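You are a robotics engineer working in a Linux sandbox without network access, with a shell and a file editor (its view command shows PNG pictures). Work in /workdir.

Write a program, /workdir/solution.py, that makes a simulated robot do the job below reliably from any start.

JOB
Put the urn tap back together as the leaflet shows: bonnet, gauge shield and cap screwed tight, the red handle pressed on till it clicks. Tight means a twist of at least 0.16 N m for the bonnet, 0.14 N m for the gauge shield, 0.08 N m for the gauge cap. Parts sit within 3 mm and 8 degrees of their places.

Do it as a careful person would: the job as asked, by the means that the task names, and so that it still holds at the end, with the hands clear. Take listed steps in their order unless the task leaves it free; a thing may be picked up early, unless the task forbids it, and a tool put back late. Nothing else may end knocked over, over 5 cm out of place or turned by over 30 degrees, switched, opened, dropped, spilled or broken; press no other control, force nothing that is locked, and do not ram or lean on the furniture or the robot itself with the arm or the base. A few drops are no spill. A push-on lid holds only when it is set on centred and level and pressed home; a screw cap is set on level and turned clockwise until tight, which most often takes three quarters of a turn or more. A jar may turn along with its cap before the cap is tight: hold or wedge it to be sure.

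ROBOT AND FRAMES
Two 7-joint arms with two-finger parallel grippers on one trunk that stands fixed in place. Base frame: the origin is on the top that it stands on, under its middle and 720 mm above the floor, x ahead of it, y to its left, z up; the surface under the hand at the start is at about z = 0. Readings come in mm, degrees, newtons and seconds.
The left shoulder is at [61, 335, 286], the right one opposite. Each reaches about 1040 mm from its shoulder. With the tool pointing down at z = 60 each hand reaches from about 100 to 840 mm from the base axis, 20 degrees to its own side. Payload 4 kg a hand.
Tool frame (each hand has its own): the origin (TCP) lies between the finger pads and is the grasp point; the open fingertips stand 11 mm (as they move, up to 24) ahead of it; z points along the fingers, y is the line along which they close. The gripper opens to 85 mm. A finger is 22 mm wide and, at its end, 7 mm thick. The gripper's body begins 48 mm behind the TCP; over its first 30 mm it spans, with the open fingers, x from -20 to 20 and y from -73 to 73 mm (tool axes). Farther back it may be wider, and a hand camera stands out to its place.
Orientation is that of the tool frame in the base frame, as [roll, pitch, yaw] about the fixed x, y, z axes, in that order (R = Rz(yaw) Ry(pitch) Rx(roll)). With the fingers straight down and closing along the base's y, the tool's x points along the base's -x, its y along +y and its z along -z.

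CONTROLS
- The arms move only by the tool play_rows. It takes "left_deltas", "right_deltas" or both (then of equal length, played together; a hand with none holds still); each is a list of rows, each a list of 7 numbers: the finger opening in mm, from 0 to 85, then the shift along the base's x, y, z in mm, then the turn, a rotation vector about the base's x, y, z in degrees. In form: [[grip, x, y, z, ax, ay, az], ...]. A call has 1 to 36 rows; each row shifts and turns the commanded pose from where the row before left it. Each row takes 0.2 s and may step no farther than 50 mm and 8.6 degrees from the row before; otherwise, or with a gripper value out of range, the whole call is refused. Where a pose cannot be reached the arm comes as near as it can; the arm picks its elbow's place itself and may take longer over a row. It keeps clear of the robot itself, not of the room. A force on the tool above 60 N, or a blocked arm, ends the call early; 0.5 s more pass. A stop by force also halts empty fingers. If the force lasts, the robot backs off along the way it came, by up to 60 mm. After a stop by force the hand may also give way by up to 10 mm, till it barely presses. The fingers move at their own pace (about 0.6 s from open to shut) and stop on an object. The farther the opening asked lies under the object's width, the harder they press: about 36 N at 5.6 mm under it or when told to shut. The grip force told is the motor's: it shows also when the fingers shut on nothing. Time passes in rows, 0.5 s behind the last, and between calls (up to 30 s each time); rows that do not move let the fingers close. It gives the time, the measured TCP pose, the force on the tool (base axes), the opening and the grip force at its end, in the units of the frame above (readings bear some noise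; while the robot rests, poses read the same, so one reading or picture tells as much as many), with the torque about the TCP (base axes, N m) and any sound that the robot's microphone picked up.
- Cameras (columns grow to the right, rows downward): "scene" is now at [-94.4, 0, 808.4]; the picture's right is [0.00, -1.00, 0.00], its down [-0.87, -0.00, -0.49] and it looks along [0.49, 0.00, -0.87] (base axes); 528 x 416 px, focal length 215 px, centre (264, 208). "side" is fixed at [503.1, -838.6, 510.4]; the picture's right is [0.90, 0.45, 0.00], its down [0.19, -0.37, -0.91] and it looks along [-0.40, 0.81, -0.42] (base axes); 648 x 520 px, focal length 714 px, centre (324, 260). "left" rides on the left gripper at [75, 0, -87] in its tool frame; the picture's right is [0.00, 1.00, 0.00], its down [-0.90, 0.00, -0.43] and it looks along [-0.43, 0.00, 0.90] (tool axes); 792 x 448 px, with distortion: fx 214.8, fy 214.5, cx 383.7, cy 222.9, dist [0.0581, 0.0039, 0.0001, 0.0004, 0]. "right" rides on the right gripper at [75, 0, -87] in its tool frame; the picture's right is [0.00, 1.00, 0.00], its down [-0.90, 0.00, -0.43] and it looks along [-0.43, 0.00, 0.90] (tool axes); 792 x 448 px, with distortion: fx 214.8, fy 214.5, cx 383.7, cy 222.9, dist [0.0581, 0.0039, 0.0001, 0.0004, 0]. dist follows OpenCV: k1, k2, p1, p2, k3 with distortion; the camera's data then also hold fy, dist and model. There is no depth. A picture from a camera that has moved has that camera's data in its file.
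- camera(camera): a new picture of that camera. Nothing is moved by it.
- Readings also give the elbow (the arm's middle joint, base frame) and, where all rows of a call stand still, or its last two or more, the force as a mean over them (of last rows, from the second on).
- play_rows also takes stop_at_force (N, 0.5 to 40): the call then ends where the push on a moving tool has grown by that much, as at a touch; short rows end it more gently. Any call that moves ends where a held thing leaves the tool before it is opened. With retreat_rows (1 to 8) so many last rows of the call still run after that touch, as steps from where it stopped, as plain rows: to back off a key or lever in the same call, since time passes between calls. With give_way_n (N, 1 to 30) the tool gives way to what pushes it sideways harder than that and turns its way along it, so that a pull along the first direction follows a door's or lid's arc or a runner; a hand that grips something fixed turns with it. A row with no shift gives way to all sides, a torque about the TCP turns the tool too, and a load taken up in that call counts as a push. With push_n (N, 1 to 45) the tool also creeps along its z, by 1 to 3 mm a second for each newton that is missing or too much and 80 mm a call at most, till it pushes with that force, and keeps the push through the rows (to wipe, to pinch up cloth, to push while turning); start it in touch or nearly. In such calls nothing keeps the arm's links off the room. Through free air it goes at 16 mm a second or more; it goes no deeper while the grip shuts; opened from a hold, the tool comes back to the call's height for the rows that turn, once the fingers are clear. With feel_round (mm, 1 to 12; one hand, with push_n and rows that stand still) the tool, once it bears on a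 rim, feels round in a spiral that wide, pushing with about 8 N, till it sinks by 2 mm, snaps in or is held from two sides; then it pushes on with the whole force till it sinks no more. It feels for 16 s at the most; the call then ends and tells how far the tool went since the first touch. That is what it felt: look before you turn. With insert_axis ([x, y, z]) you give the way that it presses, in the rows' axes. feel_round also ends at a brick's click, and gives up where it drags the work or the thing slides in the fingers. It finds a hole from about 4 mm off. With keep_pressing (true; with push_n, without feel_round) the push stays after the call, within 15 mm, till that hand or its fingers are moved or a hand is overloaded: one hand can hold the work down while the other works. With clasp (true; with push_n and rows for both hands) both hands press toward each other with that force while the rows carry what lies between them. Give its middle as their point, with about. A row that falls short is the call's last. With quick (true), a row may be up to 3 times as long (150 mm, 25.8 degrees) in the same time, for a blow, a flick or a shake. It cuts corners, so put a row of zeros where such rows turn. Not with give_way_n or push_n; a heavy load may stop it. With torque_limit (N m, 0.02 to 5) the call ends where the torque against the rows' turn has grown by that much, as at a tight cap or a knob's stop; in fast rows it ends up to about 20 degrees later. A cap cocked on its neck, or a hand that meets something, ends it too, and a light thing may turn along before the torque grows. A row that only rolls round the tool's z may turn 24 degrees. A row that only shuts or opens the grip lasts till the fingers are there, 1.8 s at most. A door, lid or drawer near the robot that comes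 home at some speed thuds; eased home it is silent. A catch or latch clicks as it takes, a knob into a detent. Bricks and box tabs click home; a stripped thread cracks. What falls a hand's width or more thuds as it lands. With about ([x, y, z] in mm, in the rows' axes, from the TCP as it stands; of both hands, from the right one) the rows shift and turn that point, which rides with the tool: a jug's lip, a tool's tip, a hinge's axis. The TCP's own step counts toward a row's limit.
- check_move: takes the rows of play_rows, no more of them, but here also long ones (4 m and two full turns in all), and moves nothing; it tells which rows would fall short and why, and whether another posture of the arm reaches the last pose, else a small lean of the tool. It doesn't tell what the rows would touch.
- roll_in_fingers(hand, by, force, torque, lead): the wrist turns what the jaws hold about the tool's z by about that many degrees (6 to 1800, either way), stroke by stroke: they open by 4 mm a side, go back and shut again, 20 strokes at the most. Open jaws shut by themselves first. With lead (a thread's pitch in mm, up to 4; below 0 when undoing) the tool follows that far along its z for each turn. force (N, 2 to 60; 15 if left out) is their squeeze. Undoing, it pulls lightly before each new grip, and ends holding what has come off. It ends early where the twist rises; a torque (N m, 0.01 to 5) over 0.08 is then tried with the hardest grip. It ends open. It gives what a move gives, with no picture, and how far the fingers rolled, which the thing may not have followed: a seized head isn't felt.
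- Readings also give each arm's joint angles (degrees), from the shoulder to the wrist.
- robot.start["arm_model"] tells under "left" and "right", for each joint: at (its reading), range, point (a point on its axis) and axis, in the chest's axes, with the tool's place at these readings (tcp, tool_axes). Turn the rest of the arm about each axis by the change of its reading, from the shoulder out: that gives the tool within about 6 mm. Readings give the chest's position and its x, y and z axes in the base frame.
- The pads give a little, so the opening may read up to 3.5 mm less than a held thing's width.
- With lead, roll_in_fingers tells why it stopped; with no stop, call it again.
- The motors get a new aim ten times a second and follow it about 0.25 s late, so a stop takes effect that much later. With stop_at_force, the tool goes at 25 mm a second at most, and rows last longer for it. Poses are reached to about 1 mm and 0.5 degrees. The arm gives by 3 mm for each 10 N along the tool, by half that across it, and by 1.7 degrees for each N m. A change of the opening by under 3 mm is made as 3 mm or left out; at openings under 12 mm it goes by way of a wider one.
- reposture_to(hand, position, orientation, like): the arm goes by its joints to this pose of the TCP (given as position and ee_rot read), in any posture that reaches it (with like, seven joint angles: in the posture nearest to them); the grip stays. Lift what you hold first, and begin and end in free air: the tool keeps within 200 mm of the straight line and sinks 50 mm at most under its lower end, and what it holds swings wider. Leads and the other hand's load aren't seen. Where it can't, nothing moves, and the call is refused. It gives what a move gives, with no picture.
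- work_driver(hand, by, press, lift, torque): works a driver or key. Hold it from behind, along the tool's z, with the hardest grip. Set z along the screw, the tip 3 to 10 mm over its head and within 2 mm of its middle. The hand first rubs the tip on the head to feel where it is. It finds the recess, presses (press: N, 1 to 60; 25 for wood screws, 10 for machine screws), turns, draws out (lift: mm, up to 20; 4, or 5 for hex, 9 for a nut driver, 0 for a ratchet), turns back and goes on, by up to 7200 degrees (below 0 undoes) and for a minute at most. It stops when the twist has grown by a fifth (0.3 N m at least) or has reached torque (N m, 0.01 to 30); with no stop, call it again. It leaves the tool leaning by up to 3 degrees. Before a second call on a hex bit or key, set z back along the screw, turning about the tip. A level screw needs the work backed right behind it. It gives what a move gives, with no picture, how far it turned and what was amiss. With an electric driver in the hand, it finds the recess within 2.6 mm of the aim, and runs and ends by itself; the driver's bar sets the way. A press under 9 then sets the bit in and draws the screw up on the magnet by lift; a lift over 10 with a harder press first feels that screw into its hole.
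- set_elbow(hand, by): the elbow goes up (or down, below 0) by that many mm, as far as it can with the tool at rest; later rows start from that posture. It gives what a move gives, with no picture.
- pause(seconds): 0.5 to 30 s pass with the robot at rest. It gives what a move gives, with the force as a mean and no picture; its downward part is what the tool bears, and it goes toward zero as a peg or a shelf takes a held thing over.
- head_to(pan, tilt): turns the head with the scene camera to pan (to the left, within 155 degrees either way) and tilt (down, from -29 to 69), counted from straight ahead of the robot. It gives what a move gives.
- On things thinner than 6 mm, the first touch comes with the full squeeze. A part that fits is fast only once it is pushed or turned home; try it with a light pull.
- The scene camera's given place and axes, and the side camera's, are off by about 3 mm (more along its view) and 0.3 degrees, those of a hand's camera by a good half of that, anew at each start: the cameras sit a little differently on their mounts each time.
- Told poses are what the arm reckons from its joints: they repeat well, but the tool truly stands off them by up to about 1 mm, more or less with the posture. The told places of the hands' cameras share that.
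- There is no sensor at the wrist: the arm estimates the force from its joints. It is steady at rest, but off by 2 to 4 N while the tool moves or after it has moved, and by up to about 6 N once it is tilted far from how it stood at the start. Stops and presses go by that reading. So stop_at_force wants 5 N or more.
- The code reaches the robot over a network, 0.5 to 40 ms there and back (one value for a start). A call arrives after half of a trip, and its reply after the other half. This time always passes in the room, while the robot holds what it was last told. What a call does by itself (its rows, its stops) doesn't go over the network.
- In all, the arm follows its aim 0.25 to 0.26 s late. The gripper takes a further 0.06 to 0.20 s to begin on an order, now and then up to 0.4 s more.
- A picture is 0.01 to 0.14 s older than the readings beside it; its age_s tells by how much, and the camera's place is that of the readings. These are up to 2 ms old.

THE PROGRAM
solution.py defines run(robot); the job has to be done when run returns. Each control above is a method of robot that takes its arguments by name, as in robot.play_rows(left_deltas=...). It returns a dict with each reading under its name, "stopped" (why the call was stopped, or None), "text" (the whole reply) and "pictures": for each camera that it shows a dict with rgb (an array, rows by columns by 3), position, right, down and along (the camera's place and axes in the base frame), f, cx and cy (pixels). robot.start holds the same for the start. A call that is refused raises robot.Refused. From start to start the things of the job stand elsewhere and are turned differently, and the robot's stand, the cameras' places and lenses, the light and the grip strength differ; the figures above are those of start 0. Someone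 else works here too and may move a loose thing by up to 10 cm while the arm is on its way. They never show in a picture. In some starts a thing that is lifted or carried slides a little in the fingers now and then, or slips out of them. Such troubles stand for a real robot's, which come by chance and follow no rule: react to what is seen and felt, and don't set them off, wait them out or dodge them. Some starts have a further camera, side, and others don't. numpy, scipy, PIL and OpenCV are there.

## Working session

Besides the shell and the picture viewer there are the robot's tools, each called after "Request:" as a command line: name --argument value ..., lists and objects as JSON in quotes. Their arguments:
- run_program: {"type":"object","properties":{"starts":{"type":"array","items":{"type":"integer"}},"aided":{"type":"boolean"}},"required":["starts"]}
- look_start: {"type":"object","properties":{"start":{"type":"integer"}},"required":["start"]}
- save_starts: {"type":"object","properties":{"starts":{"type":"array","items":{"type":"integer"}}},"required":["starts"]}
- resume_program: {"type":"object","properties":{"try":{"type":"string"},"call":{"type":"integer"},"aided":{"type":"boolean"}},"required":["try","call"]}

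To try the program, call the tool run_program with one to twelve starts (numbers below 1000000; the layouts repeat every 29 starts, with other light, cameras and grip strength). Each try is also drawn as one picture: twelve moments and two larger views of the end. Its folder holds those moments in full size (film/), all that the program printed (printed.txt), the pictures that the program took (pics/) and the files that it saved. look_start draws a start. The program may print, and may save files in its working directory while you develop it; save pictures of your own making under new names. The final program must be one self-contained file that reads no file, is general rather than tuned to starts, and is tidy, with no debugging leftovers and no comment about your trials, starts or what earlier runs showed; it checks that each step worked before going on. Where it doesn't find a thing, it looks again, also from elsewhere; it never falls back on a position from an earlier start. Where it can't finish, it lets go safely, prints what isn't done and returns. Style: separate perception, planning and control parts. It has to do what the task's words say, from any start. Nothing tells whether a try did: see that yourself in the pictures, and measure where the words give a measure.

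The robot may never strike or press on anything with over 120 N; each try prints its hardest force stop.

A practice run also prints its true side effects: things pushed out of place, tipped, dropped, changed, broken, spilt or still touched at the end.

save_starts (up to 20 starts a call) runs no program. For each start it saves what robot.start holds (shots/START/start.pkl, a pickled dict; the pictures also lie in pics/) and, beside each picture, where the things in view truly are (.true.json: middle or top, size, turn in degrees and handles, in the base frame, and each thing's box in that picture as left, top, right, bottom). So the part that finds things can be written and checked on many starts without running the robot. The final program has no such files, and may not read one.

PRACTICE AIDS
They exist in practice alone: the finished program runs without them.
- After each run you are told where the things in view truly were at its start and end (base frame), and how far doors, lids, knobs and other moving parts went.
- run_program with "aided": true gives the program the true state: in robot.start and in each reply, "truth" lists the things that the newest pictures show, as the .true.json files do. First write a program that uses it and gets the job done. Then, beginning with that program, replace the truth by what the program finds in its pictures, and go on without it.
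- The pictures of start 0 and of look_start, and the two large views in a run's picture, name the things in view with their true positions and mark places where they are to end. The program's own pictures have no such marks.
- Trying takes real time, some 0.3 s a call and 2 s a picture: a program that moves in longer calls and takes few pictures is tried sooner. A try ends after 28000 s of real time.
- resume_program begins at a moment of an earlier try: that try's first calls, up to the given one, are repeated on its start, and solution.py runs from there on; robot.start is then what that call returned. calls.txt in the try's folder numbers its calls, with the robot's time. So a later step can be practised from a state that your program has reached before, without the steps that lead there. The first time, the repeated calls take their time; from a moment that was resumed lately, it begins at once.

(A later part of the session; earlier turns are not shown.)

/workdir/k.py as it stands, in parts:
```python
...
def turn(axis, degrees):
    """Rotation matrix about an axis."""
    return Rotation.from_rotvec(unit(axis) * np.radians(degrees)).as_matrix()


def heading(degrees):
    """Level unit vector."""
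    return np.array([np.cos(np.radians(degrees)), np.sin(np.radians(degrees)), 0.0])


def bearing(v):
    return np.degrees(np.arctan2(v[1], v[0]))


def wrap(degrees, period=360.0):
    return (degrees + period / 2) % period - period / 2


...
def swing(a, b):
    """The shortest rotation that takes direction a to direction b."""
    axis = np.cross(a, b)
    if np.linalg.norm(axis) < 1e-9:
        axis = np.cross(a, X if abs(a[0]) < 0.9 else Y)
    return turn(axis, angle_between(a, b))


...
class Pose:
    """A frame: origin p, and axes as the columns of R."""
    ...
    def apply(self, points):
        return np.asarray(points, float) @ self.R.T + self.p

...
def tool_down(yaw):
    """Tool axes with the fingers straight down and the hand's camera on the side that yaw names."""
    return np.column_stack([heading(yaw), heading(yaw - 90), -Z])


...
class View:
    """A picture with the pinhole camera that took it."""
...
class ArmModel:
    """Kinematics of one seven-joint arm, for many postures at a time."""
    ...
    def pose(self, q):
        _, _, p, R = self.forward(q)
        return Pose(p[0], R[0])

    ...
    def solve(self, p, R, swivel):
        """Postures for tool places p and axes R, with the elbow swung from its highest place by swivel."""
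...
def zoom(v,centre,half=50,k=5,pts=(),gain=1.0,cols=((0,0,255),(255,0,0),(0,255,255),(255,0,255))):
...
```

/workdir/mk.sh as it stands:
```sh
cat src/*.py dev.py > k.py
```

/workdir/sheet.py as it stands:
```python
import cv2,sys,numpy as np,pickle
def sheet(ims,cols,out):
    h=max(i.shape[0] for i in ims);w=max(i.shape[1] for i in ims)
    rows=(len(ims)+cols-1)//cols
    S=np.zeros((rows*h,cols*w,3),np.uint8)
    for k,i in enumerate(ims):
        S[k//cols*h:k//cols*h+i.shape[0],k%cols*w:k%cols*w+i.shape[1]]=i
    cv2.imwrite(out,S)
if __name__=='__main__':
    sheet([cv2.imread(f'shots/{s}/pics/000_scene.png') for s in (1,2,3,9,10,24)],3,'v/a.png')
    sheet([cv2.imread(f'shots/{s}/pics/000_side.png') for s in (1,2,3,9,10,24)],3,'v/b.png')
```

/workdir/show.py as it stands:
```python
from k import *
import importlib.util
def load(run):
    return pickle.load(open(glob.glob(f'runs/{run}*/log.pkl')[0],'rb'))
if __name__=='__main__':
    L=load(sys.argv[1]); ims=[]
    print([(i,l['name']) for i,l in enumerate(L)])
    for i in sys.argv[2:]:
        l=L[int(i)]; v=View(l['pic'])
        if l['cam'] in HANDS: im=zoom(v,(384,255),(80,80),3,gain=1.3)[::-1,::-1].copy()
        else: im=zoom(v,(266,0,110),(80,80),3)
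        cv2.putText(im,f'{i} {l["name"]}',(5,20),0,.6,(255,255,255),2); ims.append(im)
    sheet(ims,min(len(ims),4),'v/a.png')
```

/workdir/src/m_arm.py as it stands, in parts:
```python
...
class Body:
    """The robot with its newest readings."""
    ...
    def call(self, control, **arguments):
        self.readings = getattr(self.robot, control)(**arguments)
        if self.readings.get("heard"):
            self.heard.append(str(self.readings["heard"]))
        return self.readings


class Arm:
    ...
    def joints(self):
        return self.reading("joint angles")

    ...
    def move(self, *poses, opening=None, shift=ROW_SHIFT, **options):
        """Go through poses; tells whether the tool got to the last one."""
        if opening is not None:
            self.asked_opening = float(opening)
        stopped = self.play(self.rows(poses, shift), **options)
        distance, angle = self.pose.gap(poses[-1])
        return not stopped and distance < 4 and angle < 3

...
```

Request:
resume_program --try "014_start0" --call 163 --aided true

```text
start 0: the program ran to its end; ended at 335 s after 64 calls; force stops 0; side effects: tap handle is still touched; picture: runs/024_start0/film.png
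truly, at the start (base frame, mm): seat cup middle [189.0, -318.0, 11.0], turned 25.0 degrees; valve stem middle [200.0, 214.0, 26.0], turned -23.0 degrees; valve spring middle [101.0, -91.0, 8.0], turned -131.0 degrees; gauge seal middle [194.0, -164.0, 4.0], turned -141.0 degrees; sight tube middle [284.0, 138.0, 54.0], turned -91.0 degrees; bonnet middle [179.0, -99.0, 21.0], turned -130.0 degrees; tap handle middle [218.0, 79.0, 9.0], turned 73.0 degrees; gauge shield middle [403.0, 322.0, 14.0], turned -158.0 degrees; gauge cap middle [247.0, -179.0, 8.0], turned 151.0 degrees; leaflet middle [489.0, -24.0, 133.0], turned -91.0 degrees; wash jet middle [303.0, -375.0, 17.0], turned -91.0 degrees; spacer bush middle [371.0, -367.0, 8.0], turned -91.0 degrees; wash jet middle [258.0, -374.0, 17.0], turned -91.0 degrees; wash jet middle [302.0, -419.0, 17.0], turned -91.0 degrees; wash jet middle [257.0, -418.0, 17.0], turned -91.0 degrees; wash jet middle [213.0, -373.0, 17.0], turned -91.0 degrees
truly, at the end (base frame, mm): valve stem middle [265.0, 23.0, 92.0], turned -22.0 degrees; gauge seal middle [194.0, -164.0, 4.0], turned -141.0 degrees; sight tube middle [284.0, 138.0, 54.0], turned -91.0 degrees; bonnet middle [266.0, 24.0, 85.0], turned -92.0 degrees; tap handle middle [266.0, 23.0, 131.0], turned 89.0 degrees; gauge shield middle [403.0, 322.0, 14.0], turned -158.0 degrees; gauge cap middle [247.0, -179.0, 8.0], turned 151.0 degrees; draining block middle [284.0, 163.0, 9.0], turned -91.0 degrees; leaflet middle [489.0, -24.0, 133.0], turned -91.0 degrees; leaflet middle [541.0, -674.0, 133.0], turned -91.0 degrees; wash arm middle [315.0, -672.0, 13.0], turned -91.0 degrees; wash jet middle [302.0, -419.0, 17.0], turned -91.0 degrees; rinse arm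 middle [387.0, -673.0, 10.0], turned -91.0 degrees; wash jet middle [257.0, -418.0, 17.0], turned -91.0 degrees; thrust washer middle [370.0, -432.0, 3.0], turned -91.0 degrees; wash jet middle [212.0, -417.0, 17.0], turned -91.0 degrees
.9] M [-0.15, 0.1, 0.02] w 10.1 36.0 q [22, 18, -43, 104, 13, 63, 21]  
   held handle [-0.3 -0.  43.8] was [-0.2  0.1 43.4] axis [  0.1   1.  -57.3] 0.36
   tap [266.2  23.1   0.1] [  0.   -0.1 -90.7] 0.57
   onto stem [-0.1 -1.1 65.5] [ -0.1  -1.  117.5] 0.61
go err [ 0.1 -0.2  0.2] [-0.3  0.1  0.1] | t 320.0 [265.2  22.8 164.7] F [-0.6  0.6  2.6] M [-0.15, -0.09, 0.13] w 10.1 36.1 q [26, 24, -40, 112, 19, 50, 15]  
   part bottom from goal [ 0.  -0.4  3.2]
by (0, 0, -2)  | t 321.4 [265.4  22.9 163.4] F [-0.7  0.7  2.2] M [-0.19, -0.11, 0.07] w 10.1 35.6 q [26, 24, -40, 112, 19, 50, 15]  
bottom [  0.3  -0.7 119.4]
by (0, 0, -2)  | t 322.8 [265.3  23.  161.1] F [-0.2  0.7  2.6] M [-0.11, -0.05, 0.11] w 10.1 35.8 q [26, 24, -39, 113, 20, 50, 15]  
bottom [  0.2  -0.8 117.1]
by (0, 0, -2)  | t 324.1 [265.4  22.9 159. ] F [0.  0.9 2.5] M [-0.17, -0.02, 0.07] w 10.1 35.9 q [26, 24, -39, 113, 20, 49, 14]  
bottom [  0.2  -0.7 115. ]
by (0, 0, -2)  | t 325.4 [265.5  22.8 156.7] F [0.3 0.9 2.3] M [-0.18, 0.03, 0.09] w 10.1 35.3 q [27, 25, -39, 113, 20, 49, 14]  
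bottom [  0.3  -0.7 112.7]
by (0, 0, -2)  | t 326.8 [265.6  22.6 154.4] F [0.5 0.9 1.9] M [-0.15, 0.08, 0.09] w 10.1 35.6 q [27, 25, -39, 113, 20, 49, 14]  
bottom [  0.5  -0.6 110.4]
by (0, 0, -2)  | t 328.1 [265.6  22.6 152.5] F [0.2 0.9 1.9] M [-0.15, 0.05, 0.07] w 10.1 35.8 q [27, 25, -39, 113, 20, 48, 14]  
bottom [  0.5  -0.6 108.5]
by (0, 0, -2)  | t 329.4 [265.6  22.7 150.8] F [0.3 1.  3.4] M [-0.12, 0.09, 0.03] w 10.1 35.5 q [27, 25, -39, 113, 21, 48, 14]  
bottom [  0.4  -0.6 106.8]
by (0, 0, -2)  | t 330.8 [265.7  22.8 149.9] F [-0.2  1.3  5.7] M [-0.12, 0.07, 0.05] w 10.1 35.4 q [27, 25, -38, 113, 21, 48, 14]  
bottom [  0.3  -0.5 105.9]
by (0, 0, -2)  | t 332.1 [265.8  22.6 149.4] F [-0.3  1.7  8.8] M [-0.07, 0.09, 0.02] w 10.1 36.4 q [27, 26, -38, 114, 21, 48, 14]  
bottom [  0.5  -0.4 105.4]
by (0, 0, -2)  | t 333.4 [265.9  22.4 149.1] F [-0.5  2.2 11.4] M [-0.07, 0.1, 0.04] w 10.1 35.7 q [27, 26, -38, 114, 21, 48, 14]  
bottom [  0.7  -0.3 105.1]
by (0, 0, -2)  | t 334.8 [265.8  22.7 149.7] F [-2.1  4.3 18.3] M [0.03, 0.14, 0.06] w 10.1 35.7 q [27, 26, -38, 113, 21, 48, 13]  {'heard': 'snap'}
bottom [  0.2  -0.4 105.7]
{'name': 'tap handle', 'centre': [266.0, 23.0, 131.0], 'size': [21.0, 20.0, 50.0], 'yaw': 89.0, 'tilt': 0, 'foot_top_z': [106.0, 156.0]} {'name': 'valve stem', 'centre': [265.0, 23.0, 92.0], 'size': [16.0, 16.0, 52.0], 'yaw': -22.0, 'tilt': 1, 'foot_top_z': [66.0, 118.0]}
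```

```bash
cd /workdir && head -n 27 runs/024_start0/printed.txt | cut -c1-200 | tail -n 16; cat > t13.py <<'E'
from show import *
L=load('024'); ims=[];print([(i,l['name']) for i,l in enumerate(L)])
for i,c in ((2,None),(4,None),(7,(470,450,30)),(8,None),(9,None),(10,None),(11,None)):
    v=View(L[i]['pic']); im=zoom(v,c or (384,240),(80,80),3,gain=1.2)[::-1,::-1].copy(); cv2.putText(im,f'{i} {L[i]["name"]}',(5,20),0,.6,(255,255,255),2); ims.append(im)
sheet(ims,4,'v/a.png')
E
python3 t13.py
```

```text
by (0, 0, 120)  | t 283.8 [330.4 281.6 146.5] F [ 0.4 -1.2 -1.8] M [-0.3, 0.17, -0.13] w 20.2 35.3 q [-70, 45, -51, 127, -16, 45, 127]  
   held handle [ 6.9 -0.1 31. ] was [ 7.2 -0.  30.9] axis [-41.7   0.  -39.3] 0.71
go err [-1.3  0.9 -0.8] [-0.2 -0.2  0.1] | t 287.8 [468.6 433.1 175.5] F [-0.4  0.5  0.6] M [-0.08, -0.08, 0.13] w 20.2 35.8 q [7, 35, -13, 108, 55, 71, 36]  
   held handle [ 6.2 -0.  31.9] was [ 6.9 -0.1 31. ] axis [-41.    0.  -40.1] 0.79
by (0, 0, -9) {'stop_at_force': 5} | t 292.6 [469.9 432.3  27.5] F [0.2 2.8 3. ] M [-0.54, 0.05, 0.25] w 20.2 35.9 q [11, 53, -8, 110, 65, 59, 17] stopped in row 8 (left hand): the force on the tool c
  bottom [470.  451.3   1.1] [-0.  -1.1 57.3]
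grip 40 | t 293.6 [469.9 432.3  27.5] F [0.2 2.9 2.5] M [-0.55, 0.07, 0.25] w 40.7 0.1 q [11, 53, -8, 110, 65, 59, 17]  
by [  0.  -36.4  34.3]  | t 294.9 [469.6 396.   61.3] F [-0.5  2.7 -0.9] M [-0.18, -0.02, 0.05] w 40.7 0.1 q [14, 50, -11, 108, 59, 64, 21]  
by (0, 0, 60)  | t 296.0 [469.9 396.3 121.7] F [-1.4  1.7 -0.6] M [-0.03, -0.05, -0.04] w 40.7 0.1 q [13, 42, -12, 107, 55, 69, 28]  
{'name': 'tap handle', 'centre': [469.0, 450.0, 25.0], 'size': [21.0, 20.0, 50.0], 'yaw': -179.0, 'tilt': 0, 'foot_top_z': [0.0, 50.0]} [470.  451.2  -0.1] 179.89637584784973
-0.10362415215024612
[469.1 450.5  -0.1] 175.30649954739258 0.5991689594720065
go err [-0.5 -0.8 -0.5] [0.  0.1 0.2] | t 308.0 [468.6 449.7  41.3] F [-0.3  1.4  1.3] M [-0.16, 0.03, 0.22] w 29.5 0.1 q [-20, 38, -5, 110, 6, 32, 11]  
grip 0 | t 309.1 [469.3 449.5  43.3] F [0.8 0.5 4.2] M [-0.11, 0.13, 0.14] w 10.1 35.2 q [-20, 38, -5, 110, 6, 33, 11]  
by (0, 0, 200)  | t 311.4 [470.1 450.2 240.9] F [-0.2 -0.2 -0.1] M [-0.01, -0.07, 0.09] w 10.1 35.9 q [-22, 20, -7, 95, 3, 66, 14]  
   held handle [-0.2  0.1 43.4] was [-0.2 -0.  43.4] axis [  0.    1.  -57.3] 0.37
[(0, 'handle'), (1, 'handle'), (2, 'handle_held'), (3, 'handle_held'), (4, 'stood'), (5, 'left'), (6, ''), (7, 'up'), (8, 'handle_held'), (9, 'hover'), (10, 'over'), (11, 'in')]
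```

View /workdir/v/a.png

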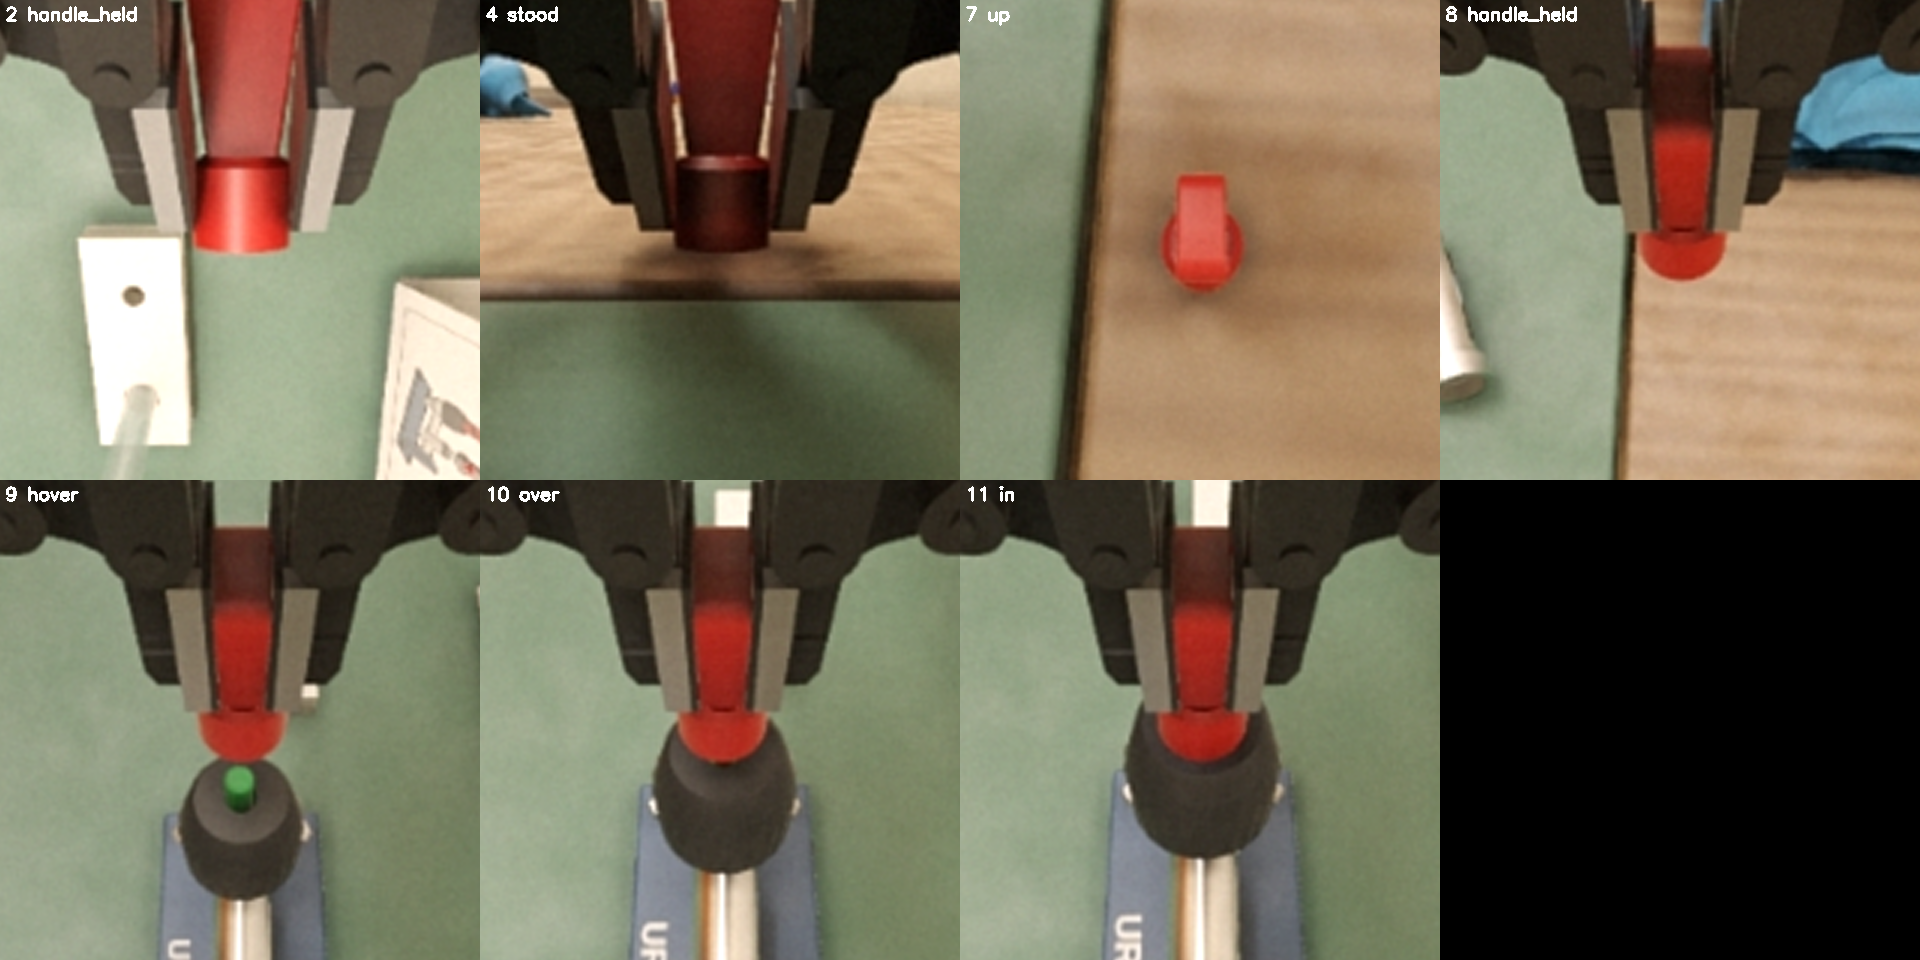

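```bash
cd /workdir && cat >> src/h_kin.py <<'E'

    def polar(self, pose, twist_near=0.0):
        """A tool pose as the arm has it: the wrist's bearing and distance, the tool's height, lean (two) and twist."""
        wrist = pose.p - self.hand * pose.axis - self.foot
        R = turn(Z, -bearing(wrist)) @ pose.R
        lean = Rotation.from_matrix(swing(-Z, R[:, 2]))
        twist = twist_near + wrap(bearing(lean.inv().apply(R[:, 0])) - twist_near)
        return np.array([bearing(wrist), np.hypot(*wrist[:2]), pose.p[2], *lean.as_rotvec(degrees=True)[:2], twist])

    def unpolar(self, polar):
        way, distance, height, *lean, twist = polar
        R = turn(Z, way) @ Rotation.from_rotvec([*lean, 0], degrees=True).as_matrix() @ tool_down(twist)
        return Pose((self.foot + distance * heading(way) + self.hand * R[:, 2]) * [1, 1, 0] + height * Z, R)

    def arc(self, start, end, twist_near=0.0):
        """Poses from start to end that go round the arm's foot and do not wind up the wrist."""
        a, b = self.polar(start, twist_near), self.polar(end)
        n = int(np.ceil(max(abs(b - a) / [15, 150, 150, 20, 20, 30]) + 1e-6))
        return [self.unpolar(a + (b - a) * k / n) for k in range(1, n + 1)]
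E
cat > e12.py <<'E'
import pickle
np.set_printoptions(precision=0,suppress=True,linewidth=220)
def run(robot):
    b=Body(robot); log=[]
    def pic(a):
        r=robot.camera(camera=a.hand)
        log.append(dict(name='survey',cam=a.hand,pic=r['pictures'][a.hand],read={k:v for k,v in b.readings.items() if k not in('pictures','truth')},truth=r.get('truth')))
    def go(a,az,r,z,tw):
        ok=a.move(*a.model.arc(a.pose,a.model.unpolar([a.side*az,r,z,0,0,a.side*tw]),-a.joints[6]))
        return ok
    out=[]
    for a in b.arms.values():
        q0=a.joints
        a.move(Pose(np.array([*a.pose.p[:2],350.]),a.pose.R))
        ok=go(a,55,420,330,0); q1=a.joints
        b.call('set_elbow',hand=a.hand,by=300); q2=a.joints; s=f'{a.hand[0]} {ok} {q0} {q1} {q2}'
        if abs(q2[2])>30:
            P=a.model.unpolar([a.side*55,420,330,0,0,0]); q,_=a.model.solve(P.p[None],P.R[None],np.zeros(1))
            try: b.call('reposture_to',hand=a.hand,position=P.p.tolist(),like=q[0].tolist(),orientation=Rotation.from_matrix(P.R).as_euler('xyz',degrees=True).tolist()); s+=f' rep {q[0]} {a.joints}'
            except robot.Refused as e: s+=f' REFUSED {q[0]} {e}'
        out.append(s); a.aim=a.pose
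    for a in b.arms.values():
        pic(a); s=a.hand[0]
        for V in ((12,270,300,-12),(-35,330,300,35),(-66,260,300,50)):
            ok=go(a,*V); pic(a); s+=f' {ok} {a.joints}'
        ok=go(a,55,420,330,0); out.append(s+f' {a.joints}')
    open('out.txt','w').write('\n'.join(out)+'\n')
    pickle.dump(dict(log=log,start={k:v for k,v in robot.start.items()}),open('log.pkl','wb'))
E
cat src/*.py e12.py > solution.py; sh mk.sh; python3 -c "
from k import *
d=pickle.load(open('shots/0/start.pkl','rb'))
m=ArmModel(d['arm_model']['left'],Pose(np.array([0,0,285.8])))
for V in ((55,420,330,0),(12,270,300,-12),(-35,330,300,35),(-66,260,300,50)):
    P=m.unpolar([*V[:3],0,0,V[3]]); print(P.p,bearing(P.R[:,0]),m.polar(P),m.solve(P.p[None],P.R[None],np.zeros(1)))
"
```

```text
[300.9  674.04 330.  ] 55.0 [ 55. 420. 330.   0.   0.   0.] (array([[-55.14,  15.16,   0.05,  84.45,  -0.02,  80.39,   0.19]]), array([ True]))
[324.1  386.14 300.  ] 4.2413808545685284e-16 [ 12. 270. 300.   0.   0. -12.] (array([[ 165.83,    4.06, -177.14,  111.86,    0.21,   72.19,   16.95]]), array([ True]))
[330.32 140.72 300.  ] 3.625479070632061e-15 [-35. 330. 300.   0.   0.  35.] (array([[ 34.87,   4.18,   0.1 , 103.61,  -0.01,  72.22, -34.76]]), array([ True]))
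[165.75  92.48 300.  ] -15.999999999999996 [-66. 260. 300.   0.   0.  50.] (array([[-116.09,    5.46, -176.97,  113.09,    0.3 ,   72.35,  -44.99]]), array([ True]))
```

Request:
run_program --starts '[1,7,9,13,19,24,25,22]' --aided true

```text
start 1: the program ran to its end; ended at 46 s after 24 calls; force stops 0; side effects: none; picture: runs/025_start1/film.png
truly, at the start (base frame, mm): seat cup middle [139.0, -278.0, 11.0], turned 48.0 degrees; valve stem middle [287.0, 371.0, 26.0], turned -9.0 degrees; valve spring middle [188.0, -254.0, 8.0], turned -48.0 degrees; gauge seal middle [108.0, -183.0, 4.0], turned -5.0 degrees; sight tube middle [269.0, 217.0, 54.0], turned -83.0 degrees; bonnet middle [168.0, 145.0, 21.0], turned 90.0 degrees; tap handle middle [143.0, 291.0, 9.0], turned -16.0 degrees; gauge shield middle [66.0, 89.0, 14.0], turned 133.0 degrees; gauge cap middle [291.0, -220.0, 8.0], turned 3.0 degrees; spacer bush middle [336.0, -332.0, 8.0], turned -91.0 degrees; leaflet middle [452.0, 6.0, 133.0], turned -93.0 degrees; wash jet middle [267.0, -339.0, 17.0], turned -91.0 degrees; wash jet middle [267.0, -383.0, 17.0], turned -91.0 degrees; wash jet middle [222.0, -339.0, 17.0], turned -91.0 degrees; thrust washer middle [335.0, -397.0, 3.0], turned -91.0 degrees; wash jet middle [222.0, -383.0, 17.0], turned -91.0 degrees
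truly, at the end (base frame, mm): seat cup middle [139.0, -278.0, 11.0], turned 48.0 degrees; valve stem middle [287.0, 371.0, 26.0], turned -9.0 degrees; valve spring middle [188.0, -254.0, 8.0], turned -48.0 degrees; gauge seal middle [108.0, -183.0, 4.0], turned -5.0 degrees; sight tube middle [269.0, 217.0, 54.0], turned -83.0 degrees; bonnet middle [168.0, 145.0, 21.0], turned 90.0 degrees; tap handle middle [143.0, 291.0, 9.0], turned -16.0 degrees; gauge shield middle [66.0, 89.0, 14.0], turned 133.0 degrees; gauge cap middle [291.0, -220.0, 8.0], turned 3.0 degrees; leaflet middle [506.0, -639.0, 133.0], turned -91.0 degrees; wash arm middle [280.0, -636.0, 13.0], turned -91.0 degrees; rinse arm middle [352.0, -637.0, 10.0], turned -91.0 degrees; folded blue t-shirt middle [160.0, 613.0, 31.0], turned -89.0 degrees; folded blue t-shirt middle [161.0, 604.0, 10.0], turned -92.0 degrees; clean-out stopper middle [260.0, -933.0, 17.0], turned -91.0 degrees; nozzle block middle [216.0, -911.0, 8.0], turned -91.0 degrees

start 7: the program ran to its end; ended at 47 s after 24 calls; force stops 0; side effects: none; picture: runs/025_start7/film.png
truly, at the start (base frame, mm): seat cup middle [141.0, -188.0, 11.0], turned -163.0 degrees; valve stem middle [104.0, -127.0, 26.0], turned 105.0 degrees; valve spring middle [305.0, -290.0, 8.0], turned 43.0 degrees; gauge seal middle [266.0, -320.0, 4.0], turned -133.0 degrees; sight tube middle [291.0, 144.0, 54.0], turned -64.0 degrees; bonnet middle [356.0, 200.0, 21.0], turned 63.0 degrees; tap handle middle [184.0, 133.0, 9.0], turned 179.0 degrees; gauge shield middle [33.0, 173.0, 14.0], turned 110.0 degrees; gauge cap middle [128.0, -266.0, 8.0], turned -104.0 degrees; leaflet middle [454.0, -76.0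, 133.0], turned -91.0 degrees; spacer bush middle [336.0, -403.0, 8.0], turned -91.0 degrees; wash jet middle [268.0, -410.0, 17.0], turned -91.0 degrees; wash jet middle [267.0, -454.0, 17.0], turned -91.0 degrees; thrust washer middle [335.0, -468.0, 3.0], turned -91.0 degrees; wash jet middle [223.0, -409.0, 17.0], turned -91.0 degrees; wash jet middle [222.0, -453.0, 17.0], turned -91.0 degrees
truly, at the end (base frame, mm): seat cup middle [141.0, -188.0, 11.0], turned -163.0 degrees; valve stem middle [104.0, -127.0, 26.0], turned 105.0 degrees; valve spring middle [305.0, -290.0, 8.0], turned 43.0 degrees; gauge seal middle [266.0, -320.0, 4.0], turned -133.0 degrees; sight tube middle [291.0, 144.0, 54.0], turned -64.0 degrees; bonnet middle [356.0, 200.0, 21.0], turned 63.0 degrees; tap handle middle [184.0, 133.0, 9.0], turned 179.0 degrees; gauge shield middle [33.0, 173.0, 14.0], turned 110.0 degrees; gauge cap middle [128.0, -266.0, 8.0], turned -104.0 degrees; leaflet middle [506.0, -710.0, 133.0], turned -91.0 degrees; wash arm middle [280.0, -707.0, 13.0], turned -91.0 degrees; rinse arm middle [352.0, -708.0, 10.0], turned -91.0 degrees; folded blue t-shirt middle [160.0, 542.0, 31.0], turned -89.0 degrees; folded blue t-shirt middle [161.0, 534.0, 10.0], turned -92.0 degrees; wash jet middle [267.0, -454.0, 17.0], turned -91.0 degrees; thrust washer middle [335.0, -468.0, 3.0], turned -91.0 degrees

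start 9: the program ran to its end; ended at 47 s after 24 calls; force stops 0; side effects: none; picture: runs/025_start9/film.png
truly, at the start (base frame, mm): seat cup middle [36.0, -74.0, 11.0], turned -20.0 degrees; valve stem middle [345.0, 351.0, 26.0], turned -81.0 degrees; valve spring middle [124.0, -24.0, 8.0], turned -24.0 degrees; gauge seal middle [154.0, -164.0, 4.0], turned 172.0 degrees; sight tube middle [236.0, 254.0, 54.0], turned -101.0 degrees; bonnet middle [68.0, 83.0, 21.0], turned 2.0 degrees; tap handle middle [252.0, 424.0, 9.0], turned 62.0 degrees; gauge shield middle [136.0, 202.0, 14.0], turned 81.0 degrees; gauge cap middle [72.0, -200.0, 8.0], turned -164.0 degrees; leaflet middle [453.0, 82.0, 133.0], turned -91.0 degrees; draining block middle [240.0, 278.0, 9.0], turned -101.0 degrees; spacer bush middle [335.0, -261.0, 8.0], turned -91.0 degrees; wash jet middle [267.0, -269.0, 17.0], turned -91.0 degrees; wash jet middle [222.0, -268.0, 17.0], turned -91.0 degrees; folded blue t-shirt middle [160.0, 684.0, 31.0], turned -89.0 degrees; folded blue t-shirt middle [161.0, 675.0, 10.0], turned -92.0 degrees
truly, at the end (base frame, mm): seat cup middle [36.0, -74.0, 11.0], turned -20.0 degrees; valve stem middle [345.0, 351.0, 26.0], turned -81.0 degrees; valve spring middle [124.0, -24.0, 8.0], turned -24.0 degrees; gauge seal middle [154.0, -164.0, 4.0], turned 172.0 degrees; sight tube middle [236.0, 254.0, 54.0], turned -101.0 degrees; bonnet middle [68.0, 83.0, 21.0], turned 2.0 degrees; tap handle middle [252.0, 424.0, 9.0], turned 62.0 degrees; gauge shield middle [136.0, 202.0, 14.0], turned 81.0 degrees; gauge cap middle [72.0, -200.0, 8.0], turned -164.0 degrees; folded blue t-shirt middle [160.0, 684.0, 31.0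], turned -89.0 degrees; leaflet middle [505.0, -569.0, 133.0], turned -91.0 degrees; wash arm middle [280.0, -566.0, 13.0], turned -91.0 degrees; rinse arm middle [352.0, -567.0, 10.0], turned -91.0 degrees; folded blue t-shirt middle [161.0, 675.0, 10.0], turned -92.0 degrees; clean-out stopper middle [260.0, -863.0, 17.0], turned -91.0 degrees; nozzle block middle [215.0, -840.0, 8.0], turned -91.0 degrees

start 13: the program ran to its end; ended at 48 s after 24 calls; force stops 0; side effects: none; picture: runs/025_start13/film.png
truly, at the start (base frame, mm): seat cup middle [186.0, 52.0, 11.0], turned 18.0 degrees; valve stem middle [165.0, 129.0, 26.0], turned 152.0 degrees; valve spring middle [25.0, -151.0, 8.0], turned -156.0 degrees; gauge seal middle [135.0, -121.0, 4.0], turned -29.0 degrees; sight tube middle [268.0, 138.0, 54.0], turned -123.0 degrees; bonnet middle [116.0, -1.0, 21.0], turned -62.0 degrees; tap handle middle [100.0, -85.0, 9.0], turned 87.0 degrees; gauge shield middle [153.0, 237.0, 14.0], turned -72.0 degrees; gauge cap middle [206.0, -258.0, 8.0], turned -126.0 degrees; leaflet middle [453.0, -59.0, 133.0], turned -91.0 degrees; spacer bush middle [336.0, -403.0, 8.0], turned -91.0 degrees; wash jet middle [268.0, -410.0, 17.0], turned -91.0 degrees; wash jet middle [223.0, -409.0, 17.0], turned -91.0 degrees; wash jet middle [267.0, -454.0, 17.0], turned -91.0 degrees; thrust washer middle [335.0, -468.0, 3.0], turned -91.0 degrees; wash jet middle [222.0, -453.0, 17.0], turned -91.0 degrees
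truly, at the end (base frame, mm): seat cup middle [186.0, 52.0, 11.0], turned 18.0 degrees; valve stem middle [165.0, 129.0, 26.0], turned 152.0 degrees; valve spring middle [25.0, -151.0, 8.0], turned -156.0 degrees; gauge seal middle [135.0, -121.0, 4.0], turned -29.0 degrees; sight tube middle [268.0, 138.0, 54.0], turned -123.0 degrees; bonnet middle [116.0, -1.0, 21.0], turned -62.0 degrees; tap handle middle [100.0, -85.0, 9.0], turned 87.0 degrees; gauge shield middle [153.0, 237.0, 14.0], turned -72.0 degrees; gauge cap middle [206.0, -258.0, 8.0], turned -126.0 degrees; leaflet middle [506.0, -710.0, 133.0], turned -91.0 degrees; wash arm middle [280.0, -707.0, 13.0], turned -91.0 degrees; rinse arm middle [352.0, -708.0, 10.0], turned -91.0 degrees; folded blue t-shirt middle [160.0, 542.0, 31.0], turned -89.0 degrees; folded blue t-shirt middle [161.0, 534.0, 10.0], turned -92.0 degrees; wash jet middle [267.0, -454.0, 17.0], turned -91.0 degrees; thrust washer middle [335.0, -468.0, 3.0], turned -91.0 degrees

start 19: the program ran to its end; ended at 48 s after 24 calls; force stops 0; side effects: none; picture: runs/025_start19/film.png
truly, at the start (base frame, mm): seat cup middle [308.0, -330.0, 11.0], turned -153.0 degrees; valve stem middle [182.0, 215.0, 26.0], turned 91.0 degrees; valve spring middle [77.0, -143.0, 8.0], turned -152.0 degrees; gauge seal middle [105.0, -83.0, 4.0], turned 121.0 degrees; sight tube middle [292.0, 118.0, 54.0], turned -91.0 degrees; bonnet middle [105.0, 201.0, 21.0], turned -174.0 degrees; tap handle middle [288.0, 259.0, 9.0], turned -58.0 degrees; gauge shield middle [124.0, 2.0, 14.0], turned 43.0 degrees; gauge cap middle [182.0, -180.0, 8.0], turned 78.0 degrees; leaflet middle [451.0, -65.0, 133.0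], turned -93.0 degrees; spacer bush middle [336.0, -403.0, 8.0], turned -91.0 degrees; wash jet middle [268.0, -410.0, 17.0], turned -91.0 degrees; thrust washer middle [335.0, -468.0, 3.0], turned -91.0 degrees; wash jet middle [267.0, -454.0, 17.0], turned -91.0 degrees; wash jet middle [223.0, -409.0, 17.0], turned -91.0 degrees; wash jet middle [222.0, -453.0, 17.0], turned -91.0 degrees
truly, at the end (base frame, mm): seat cup middle [308.0, -330.0, 11.0], turned -153.0 degrees; valve stem middle [182.0, 215.0, 26.0], turned 91.0 degrees; valve spring middle [77.0, -143.0, 8.0], turned -152.0 degrees; gauge seal middle [105.0, -83.0, 4.0], turned 121.0 degrees; sight tube middle [292.0, 118.0, 54.0], turned -91.0 degrees; bonnet middle [105.0, 201.0, 21.0], turned -174.0 degrees; tap handle middle [288.0, 259.0, 9.0], turned -58.0 degrees; gauge shield middle [124.0, 2.0, 14.0], turned 43.0 degrees; gauge cap middle [182.0, -180.0, 8.0], turned 78.0 degrees; leaflet middle [506.0, -710.0, 133.0], turned -91.0 degrees; wash arm middle [280.0, -707.0, 13.0], turned -91.0 degrees; rinse arm middle [352.0, -708.0, 10.0], turned -91.0 degrees; folded blue t-shirt middle [160.0, 542.0, 31.0], turned -89.0 degrees; folded blue t-shirt middle [161.0, 534.0, 10.0], turned -92.0 degrees; wash jet middle [267.0, -454.0, 17.0], turned -91.0 degrees; thrust washer middle [335.0, -468.0, 3.0], turned -91.0 degrees

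start 24: the program ran to its end; ended at 45 s after 23 calls; force stops 0; side effects: none; picture: runs/025_start24/film.png
truly, at the start (base frame, mm): seat cup middle [132.0, -18.0, 11.0], turned 145.0 degrees; valve stem middle [39.0, 246.0, 26.0], turned 163.0 degrees; valve spring middle [131.0, 40.0, 8.0], turned -137.0 degrees; gauge seal middle [66.0, -25.0, 4.0], turned -141.0 degrees; sight tube middle [191.0, 346.0, 54.0], turned -77.0 degrees; bonnet middle [-13.0, 210.0, 21.0], turned 166.0 degrees; tap handle middle [306.0, 489.0, 9.0], turned 15.0 degrees; gauge shield middle [-6.0, 434.0, 14.0], turned -93.0 degrees; gauge cap middle [197.0, -50.0, 8.0], turned 136.0 degrees; leaflet middle [383.0, 139.0, 133.0], turned -91.0 degrees; spacer bush middle [265.0, -191.0, 8.0], turned -91.0 degrees; wash jet middle [197.0, -198.0, 17.0], turned -91.0 degrees; thrust washer middle [264.0, -256.0, 3.0], turned -91.0 degrees; wash jet middle [152.0, -197.0, 17.0], turned -91.0 degrees; wash jet middle [196.0, -242.0, 17.0], turned -91.0 degrees; draining block middle [185.0, 370.0, 9.0], turned -77.0 degrees
truly, at the end (base frame, mm): seat cup middle [132.0, -18.0, 11.0], turned 145.0 degrees; valve stem middle [39.0, 246.0, 26.0], turned 163.0 degrees; valve spring middle [131.0, 40.0, 8.0], turned -137.0 degrees; gauge seal middle [66.0, -25.0, 4.0], turned -141.0 degrees; sight tube middle [191.0, 346.0, 54.0], turned -77.0 degrees; bonnet middle [-13.0, 210.0, 21.0], turned 166.0 degrees; tap handle middle [306.0, 489.0, 9.0], turned 15.0 degrees; gauge shield middle [-6.0, 434.0, 14.0], turned -93.0 degrees; gauge cap middle [197.0, -50.0, 8.0], turned 136.0 degrees; leaflet middle [421.0, -516.0, 133.0], turned -93.0 degrees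; clean-out stopper middle [190.0, -792.0, 17.0], turned -91.0 degrees; rinse arm middle [281.0, -496.0, 10.0], turned -91.0 degrees; nozzle block middle [145.0, -769.0, 8.0], turned -91.0 degrees; folded blue t-shirt middle [89.0, 754.0, 31.0], turned -89.0 degrees; wash arm middle [209.0, -495.0, 13.0], turned -91.0 degrees; folded blue t-shirt middle [90.0, 746.0, 10.0], turned -92.0 degrees

start 25: the program ran to its end; ended at 48 s after 24 calls; force stops 0; side effects: none; picture: runs/025_start25/film.png
truly, at the start (base frame, mm): seat cup middle [148.0, -108.0, 11.0], turned 139.0 degrees; valve stem middle [372.0, 216.0, 26.0], turned -170.0 degrees; valve spring middle [87.0, -64.0, 8.0], turned 99.0 degrees; gauge seal middle [388.0, -356.0, 4.0], turned -162.0 degrees; sight tube middle [229.0, 73.0, 54.0], turned -106.0 degrees; bonnet middle [121.0, 166.0, 21.0], turned -19.0 degrees; tap handle middle [204.0, 206.0, 9.0], turned 131.0 degrees; gauge shield middle [42.0, 212.0, 14.0], turned 35.0 degrees; gauge cap middle [99.0, -168.0, 8.0], turned -90.0 degrees; leaflet middle [453.0, -59.0, 133.0], turned -91.0 degrees; spacer bush middle [336.0, -403.0, 8.0], turned -91.0 degrees; wash jet middle [268.0, -410.0, 17.0], turned -91.0 degrees; thrust washer middle [335.0, -468.0, 3.0], turned -91.0 degrees; wash jet middle [267.0, -454.0, 17.0], turned -91.0 degrees; wash jet middle [223.0, -409.0, 17.0], turned -91.0 degrees; draining block middle [236.0, 97.0, 9.0], turned -106.0 degrees
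truly, at the end (base frame, mm): seat cup middle [148.0, -108.0, 11.0], turned 139.0 degrees; valve stem middle [372.0, 216.0, 26.0], turned -170.0 degrees; valve spring middle [87.0, -64.0, 8.0], turned 99.0 degrees; gauge seal middle [388.0, -356.0, 4.0], turned -162.0 degrees; sight tube middle [229.0, 73.0, 54.0], turned -106.0 degrees; bonnet middle [121.0, 166.0, 21.0], turned -19.0 degrees; tap handle middle [204.0, 206.0, 9.0], turned 131.0 degrees; gauge shield middle [42.0, 212.0, 14.0], turned 35.0 degrees; gauge cap middle [99.0, -168.0, 8.0], turned -90.0 degrees; leaflet middle [506.0, -710.0, 133.0], turned -91.0 degrees; wash arm middle [280.0, -707.0, 13.0], turned -91.0 degrees; rinse arm middle [352.0, -708.0, 10.0], turned -91.0 degrees; folded blue t-shirt middle [160.0, 542.0, 31.0], turned -89.0 degrees; folded blue t-shirt middle [161.0, 534.0, 10.0], turned -92.0 degrees; wash jet middle [267.0, -454.0, 17.0], turned -91.0 degrees; thrust washer middle [335.0, -468.0, 3.0], turned -91.0 degrees

start 22: the program ran to its end; ended at 46 s after 23 calls; force stops 0; side effects: none; picture: runs/025_start22/film.png
truly, at the start (base frame, mm): seat cup middle [78.0, -44.0, 11.0], turned -104.0 degrees; valve stem middle [309.0, 268.0, 26.0], turned 2.0 degrees; valve spring middle [240.0, -172.0, 8.0], turned -8.0 degrees; gauge seal middle [106.0, -88.0, 4.0], turned -166.0 degrees; sight tube middle [127.0, 167.0, 54.0], turned -90.0 degrees; bonnet middle [65.0, -138.0, 21.0], turned 176.0 degrees; tap handle middle [105.0, 47.0, 9.0], turned 169.0 degrees; gauge shield middle [258.0, 332.0, 14.0], turned 159.0 degrees; gauge cap middle [157.0, -259.0, 8.0], turned -11.0 degrees; leaflet middle [453.0, 12.0, 133.0],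 turned -91.0 degrees; wash jet middle [267.0, -339.0, 17.0], turned -91.0 degrees; spacer bush middle [336.0, -332.0, 8.0], turned -91.0 degrees; wash jet middle [267.0, -383.0, 17.0], turned -91.0 degrees; wash jet middle [222.0, -339.0, 17.0], turned -91.0 degrees; thrust washer middle [335.0, -397.0, 3.0], turned -91.0 degrees; wash jet middle [222.0, -383.0, 17.0], turned -91.0 degrees
truly, at the end (base frame, mm): seat cup middle [78.0, -44.0, 11.0], turned -104.0 degrees; valve stem middle [309.0, 268.0, 26.0], turned 2.0 degrees; valve spring middle [240.0, -172.0, 8.0], turned -8.0 degrees; gauge seal middle [106.0, -88.0, 4.0], turned -166.0 degrees; sight tube middle [127.0, 167.0, 54.0], turned -90.0 degrees; bonnet middle [65.0, -138.0, 21.0], turned 176.0 degrees; tap handle middle [105.0, 47.0, 9.0], turned 169.0 degrees; gauge shield middle [258.0, 332.0, 14.0], turned 159.0 degrees; gauge cap middle [157.0, -259.0, 8.0], turned -11.0 degrees; leaflet middle [506.0, -639.0, 133.0], turned -91.0 degrees; wash arm middle [280.0, -636.0, 13.0], turned -91.0 degrees; rinse arm middle [352.0, -637.0, 10.0], turned -91.0 degrees; folded blue t-shirt middle [160.0, 613.0, 31.0], turned -89.0 degrees; folded blue t-shirt middle [161.0, 604.0, 10.0], turned -92.0 degrees; clean-out stopper middle [260.0, -933.0, 17.0], turned -91.0 degrees; nozzle block middle [216.0, -911.0, 8.0], turned -91.0 degrees
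```

```bash
cd /workdir && for s in 1 7 9 13 19 22 24 25; do echo == $s; tr -d '.' < runs/025_start$s/out.txt | tr -s ' ' | cut -c1-330; done
```

```text
== 1
l True [ 15 9 -24 86 4 86 141] [-30 16 35 85 -9 81 10] [-30 16 34 85 -9 81 10] rep [-55 15 0 84 -0 80 0] [-53 15 4 84 -1 80 1]
r False [120 -31 75 104 30 86 130] [119 -60 54 95 52 117 176] [119 -60 54 95 53 117 176] rep [-55 15 0 84 -0 80 0] [-54 15 1 84 -0 80 0]
l True [-29 -4 -16 112 -1 72 14] True [ -4 7 -44 103 5 72 -41] True [ 6 -8 -52 112 -6 73 -40] [-56 15 -1 84 0 80 0]
r True [-31 -3 -18 111 -1 72 14] True [ -1 7 -40 102 4 72 -40] True [ 6 -8 -52 112 -6 73 -40] [-56 15 -2 84 0 80 0]
== 7
l True [ 31 42 -10 45 7 94 142] [-20 18 49 86 -14 82 15] [-31 16 33 86 -9 81 10] rep [-55 15 0 84 -0 80 0] [-52 15 4 85 -1 80 1]
r False [-131 -41 -67 101 -37 96 -115] [-164 -57 -55 92 -51 117 -176] [-164 -57 -55 92 -51 117 -175] rep [-55 15 0 84 -0 80 0] [-55 15 0 84 -0 80 0]
l True [-29 -4 -16 111 -1 72 14] True [ -4 7 -43 102 5 73 -41] True [ 7 -8 -51 112 -6 73 -39] [-56 15 -1 84 0 80 -0]
r True [-32 -4 -18 112 -1 72 14] True [ -2 7 -41 103 5 72 -40] True [ 4 -8 -54 112 -6 73 -40] [-57 15 -2 84 0 80 -0]
== 9
l True [ 14 9 41 98 -6 76 -152] [-32 16 32 85 -9 81 9] [-32 16 32 85 -9 81 9] rep [-55 15 0 84 -0 80 0] [-54 15 2 85 -1 80 1]
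r False [ 48 23 0 78 -0 79 132] [ -32 60 -114 76 63 117 176] [ -32 60 -114 76 63 117 176] rep [-55 15 0 84 -0 80 0] [-54 15 1 85 -0 80 1]
l True [-30 -4 -17 111 -1 72 13] True [ -5 7 -44 102 5 72 -41] True [ 6 -8 -52 112 -6 73 -39] [-56 15 -1 84 0 80 -0]
r True [-31 -4 -18 111 -1 72 14] True [ -1 7 -40 102 5 73 -40] True [ 6 -8 -52 112 -6 73 -39] [-57 15 -2 84 0 80 -0]
== 13
l True [ 34 28 -7 56 3 97 140] [-16 20 56 86 -17 84 18] [-22 18 46 85 -13 82 14] rep [-55 15 0 84 -0 80 0] [-54 15 2 84 -0 81 1]
r False [114 -30 67 97 28 95 133] [117 -60 53 96 52 118 176] [117 -60 53 96 52 118 175] rep [-55 15 0 84 -0 80 0] [-53 15 3 84 -1 81 1]
l True [-31 -4 -17 112 -1 72 14] True [ -5 7 -44 103 5 72 -41] True [ 6 -8 -52 112 -6 73 -40] [-56 15 -2 85 0 80 -1]
r True [-29 -4 -16 112 -1 72 14] True [ -4 7 -43 103 5 72 -40] True [ 6 -7 -52 112 -6 73 -40] [-59 15 -4 84 1 80 -1]
== 19
l True [ 22 38 -20 55 12 89 142] [-28 17 38 85 -10 82 11] [-28 17 38 85 -10 82 11] rep [-55 15 0 84 -0 80 0] [-54 15 2 84 -0 80 1]
r False [-56 41 -96 99 41 87 136] [ -60 60 -121 88 57 117 175] [ -60 60 -121 88 56 117 175] rep [-55 15 0 84 -0 80 0] [-56 15 -0 84 0 80 0]
l True [-30 -4 -17 111 -1 72 14] True [ -5 7 -44 103 5 72 -41] True [ 5 -8 -52 112 -6 73 -39] [-57 15 -2 84 0 80 -1]
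r True [-33 -4 -19 111 -1 72 14] True [ -2 7 -42 102 5 73 -41] True [ 5 -8 -52 112 -6 73 -39] [-57 15 -2 84 1 80 -1]
== 22
l True [ 12 35 -29 65 16 84 142] [-35 16 28 86 -8 81 8] [-35 16 28 86 -7 81 8]
r False [109 -31 63 98 28 96 134] [115 -60 52 97 50 117 175] [115 -60 52 97 50 117 175] rep [-55 15 0 84 -0 80 0] [-53 15 3 85 -1 80 1]
l True [ -7 -4 4 112 1 72 11] True [ 17 5 -19 103 2 72 -37] True [ 30 -5 -32 112 -3 73 -46] [-38 15 23 85 -6 81 6]
r True [-30 -4 -17 111 -1 72 14] True [ -4 7 -44 102 5 73 -40] True [ 6 -8 -52 112 -6 73 -40] [-56 15 -1 84 0 81 -0]
== 24
l True [ -0 2 23 94 -1 85 -156] [-38 16 23 85 -6 81 6] [-38 15 23 85 -6 81 6]
r False [ 46 22 -1 84 0 74 134] [ -34 60 -115 78 62 117 175] [ -34 60 -115 78 62 117 175] rep [-55 15 0 84 -0 80 0] [-54 15 1 85 -0 80 0]
l True [-11 -4 1 112 0 72 12] True [ 14 5 -23 103 2 72 -37] True [ 26 -6 -35 112 -3 72 -45] [-40 15 20 85 -5 81 6]
r True [-32 -4 -18 111 -1 72 14] True [ -2 7 -40 103 4 72 -39] True [ 4 -7 -53 112 -6 73 -39] [-57 15 -3 84 0 81 -0]
== 25
l True [ 16 9 -24 86 4 86 140] [-30 16 34 86 -9 81 10] [-30 16 34 86 -9 81 10] rep [-55 15 0 84 -0 80 0] [-54 15 2 84 -1 80 1]
r False [-46 41 -89 94 41 86 134] [ -55 60 -119 85 59 117 175] [ -55 60 -119 85 59 117 175] rep [-55 15 0 84 -0 80 0] [-54 15 1 84 0 80 0]
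l True [-30 -4 -17 111 -1 72 13] True [ -5 7 -44 102 5 72 -41] True [ 6 -7 -52 112 -6 73 -40] [-57 15 -2 84 0 81 -0]
r True [-32 -4 -18 111 -2 72 15] True [ -3 6 -41 103 4 72 -40] True [ 4 -8 -52 112 -7 73 -39] [-57 15 -2 84 0 80 -1]
```

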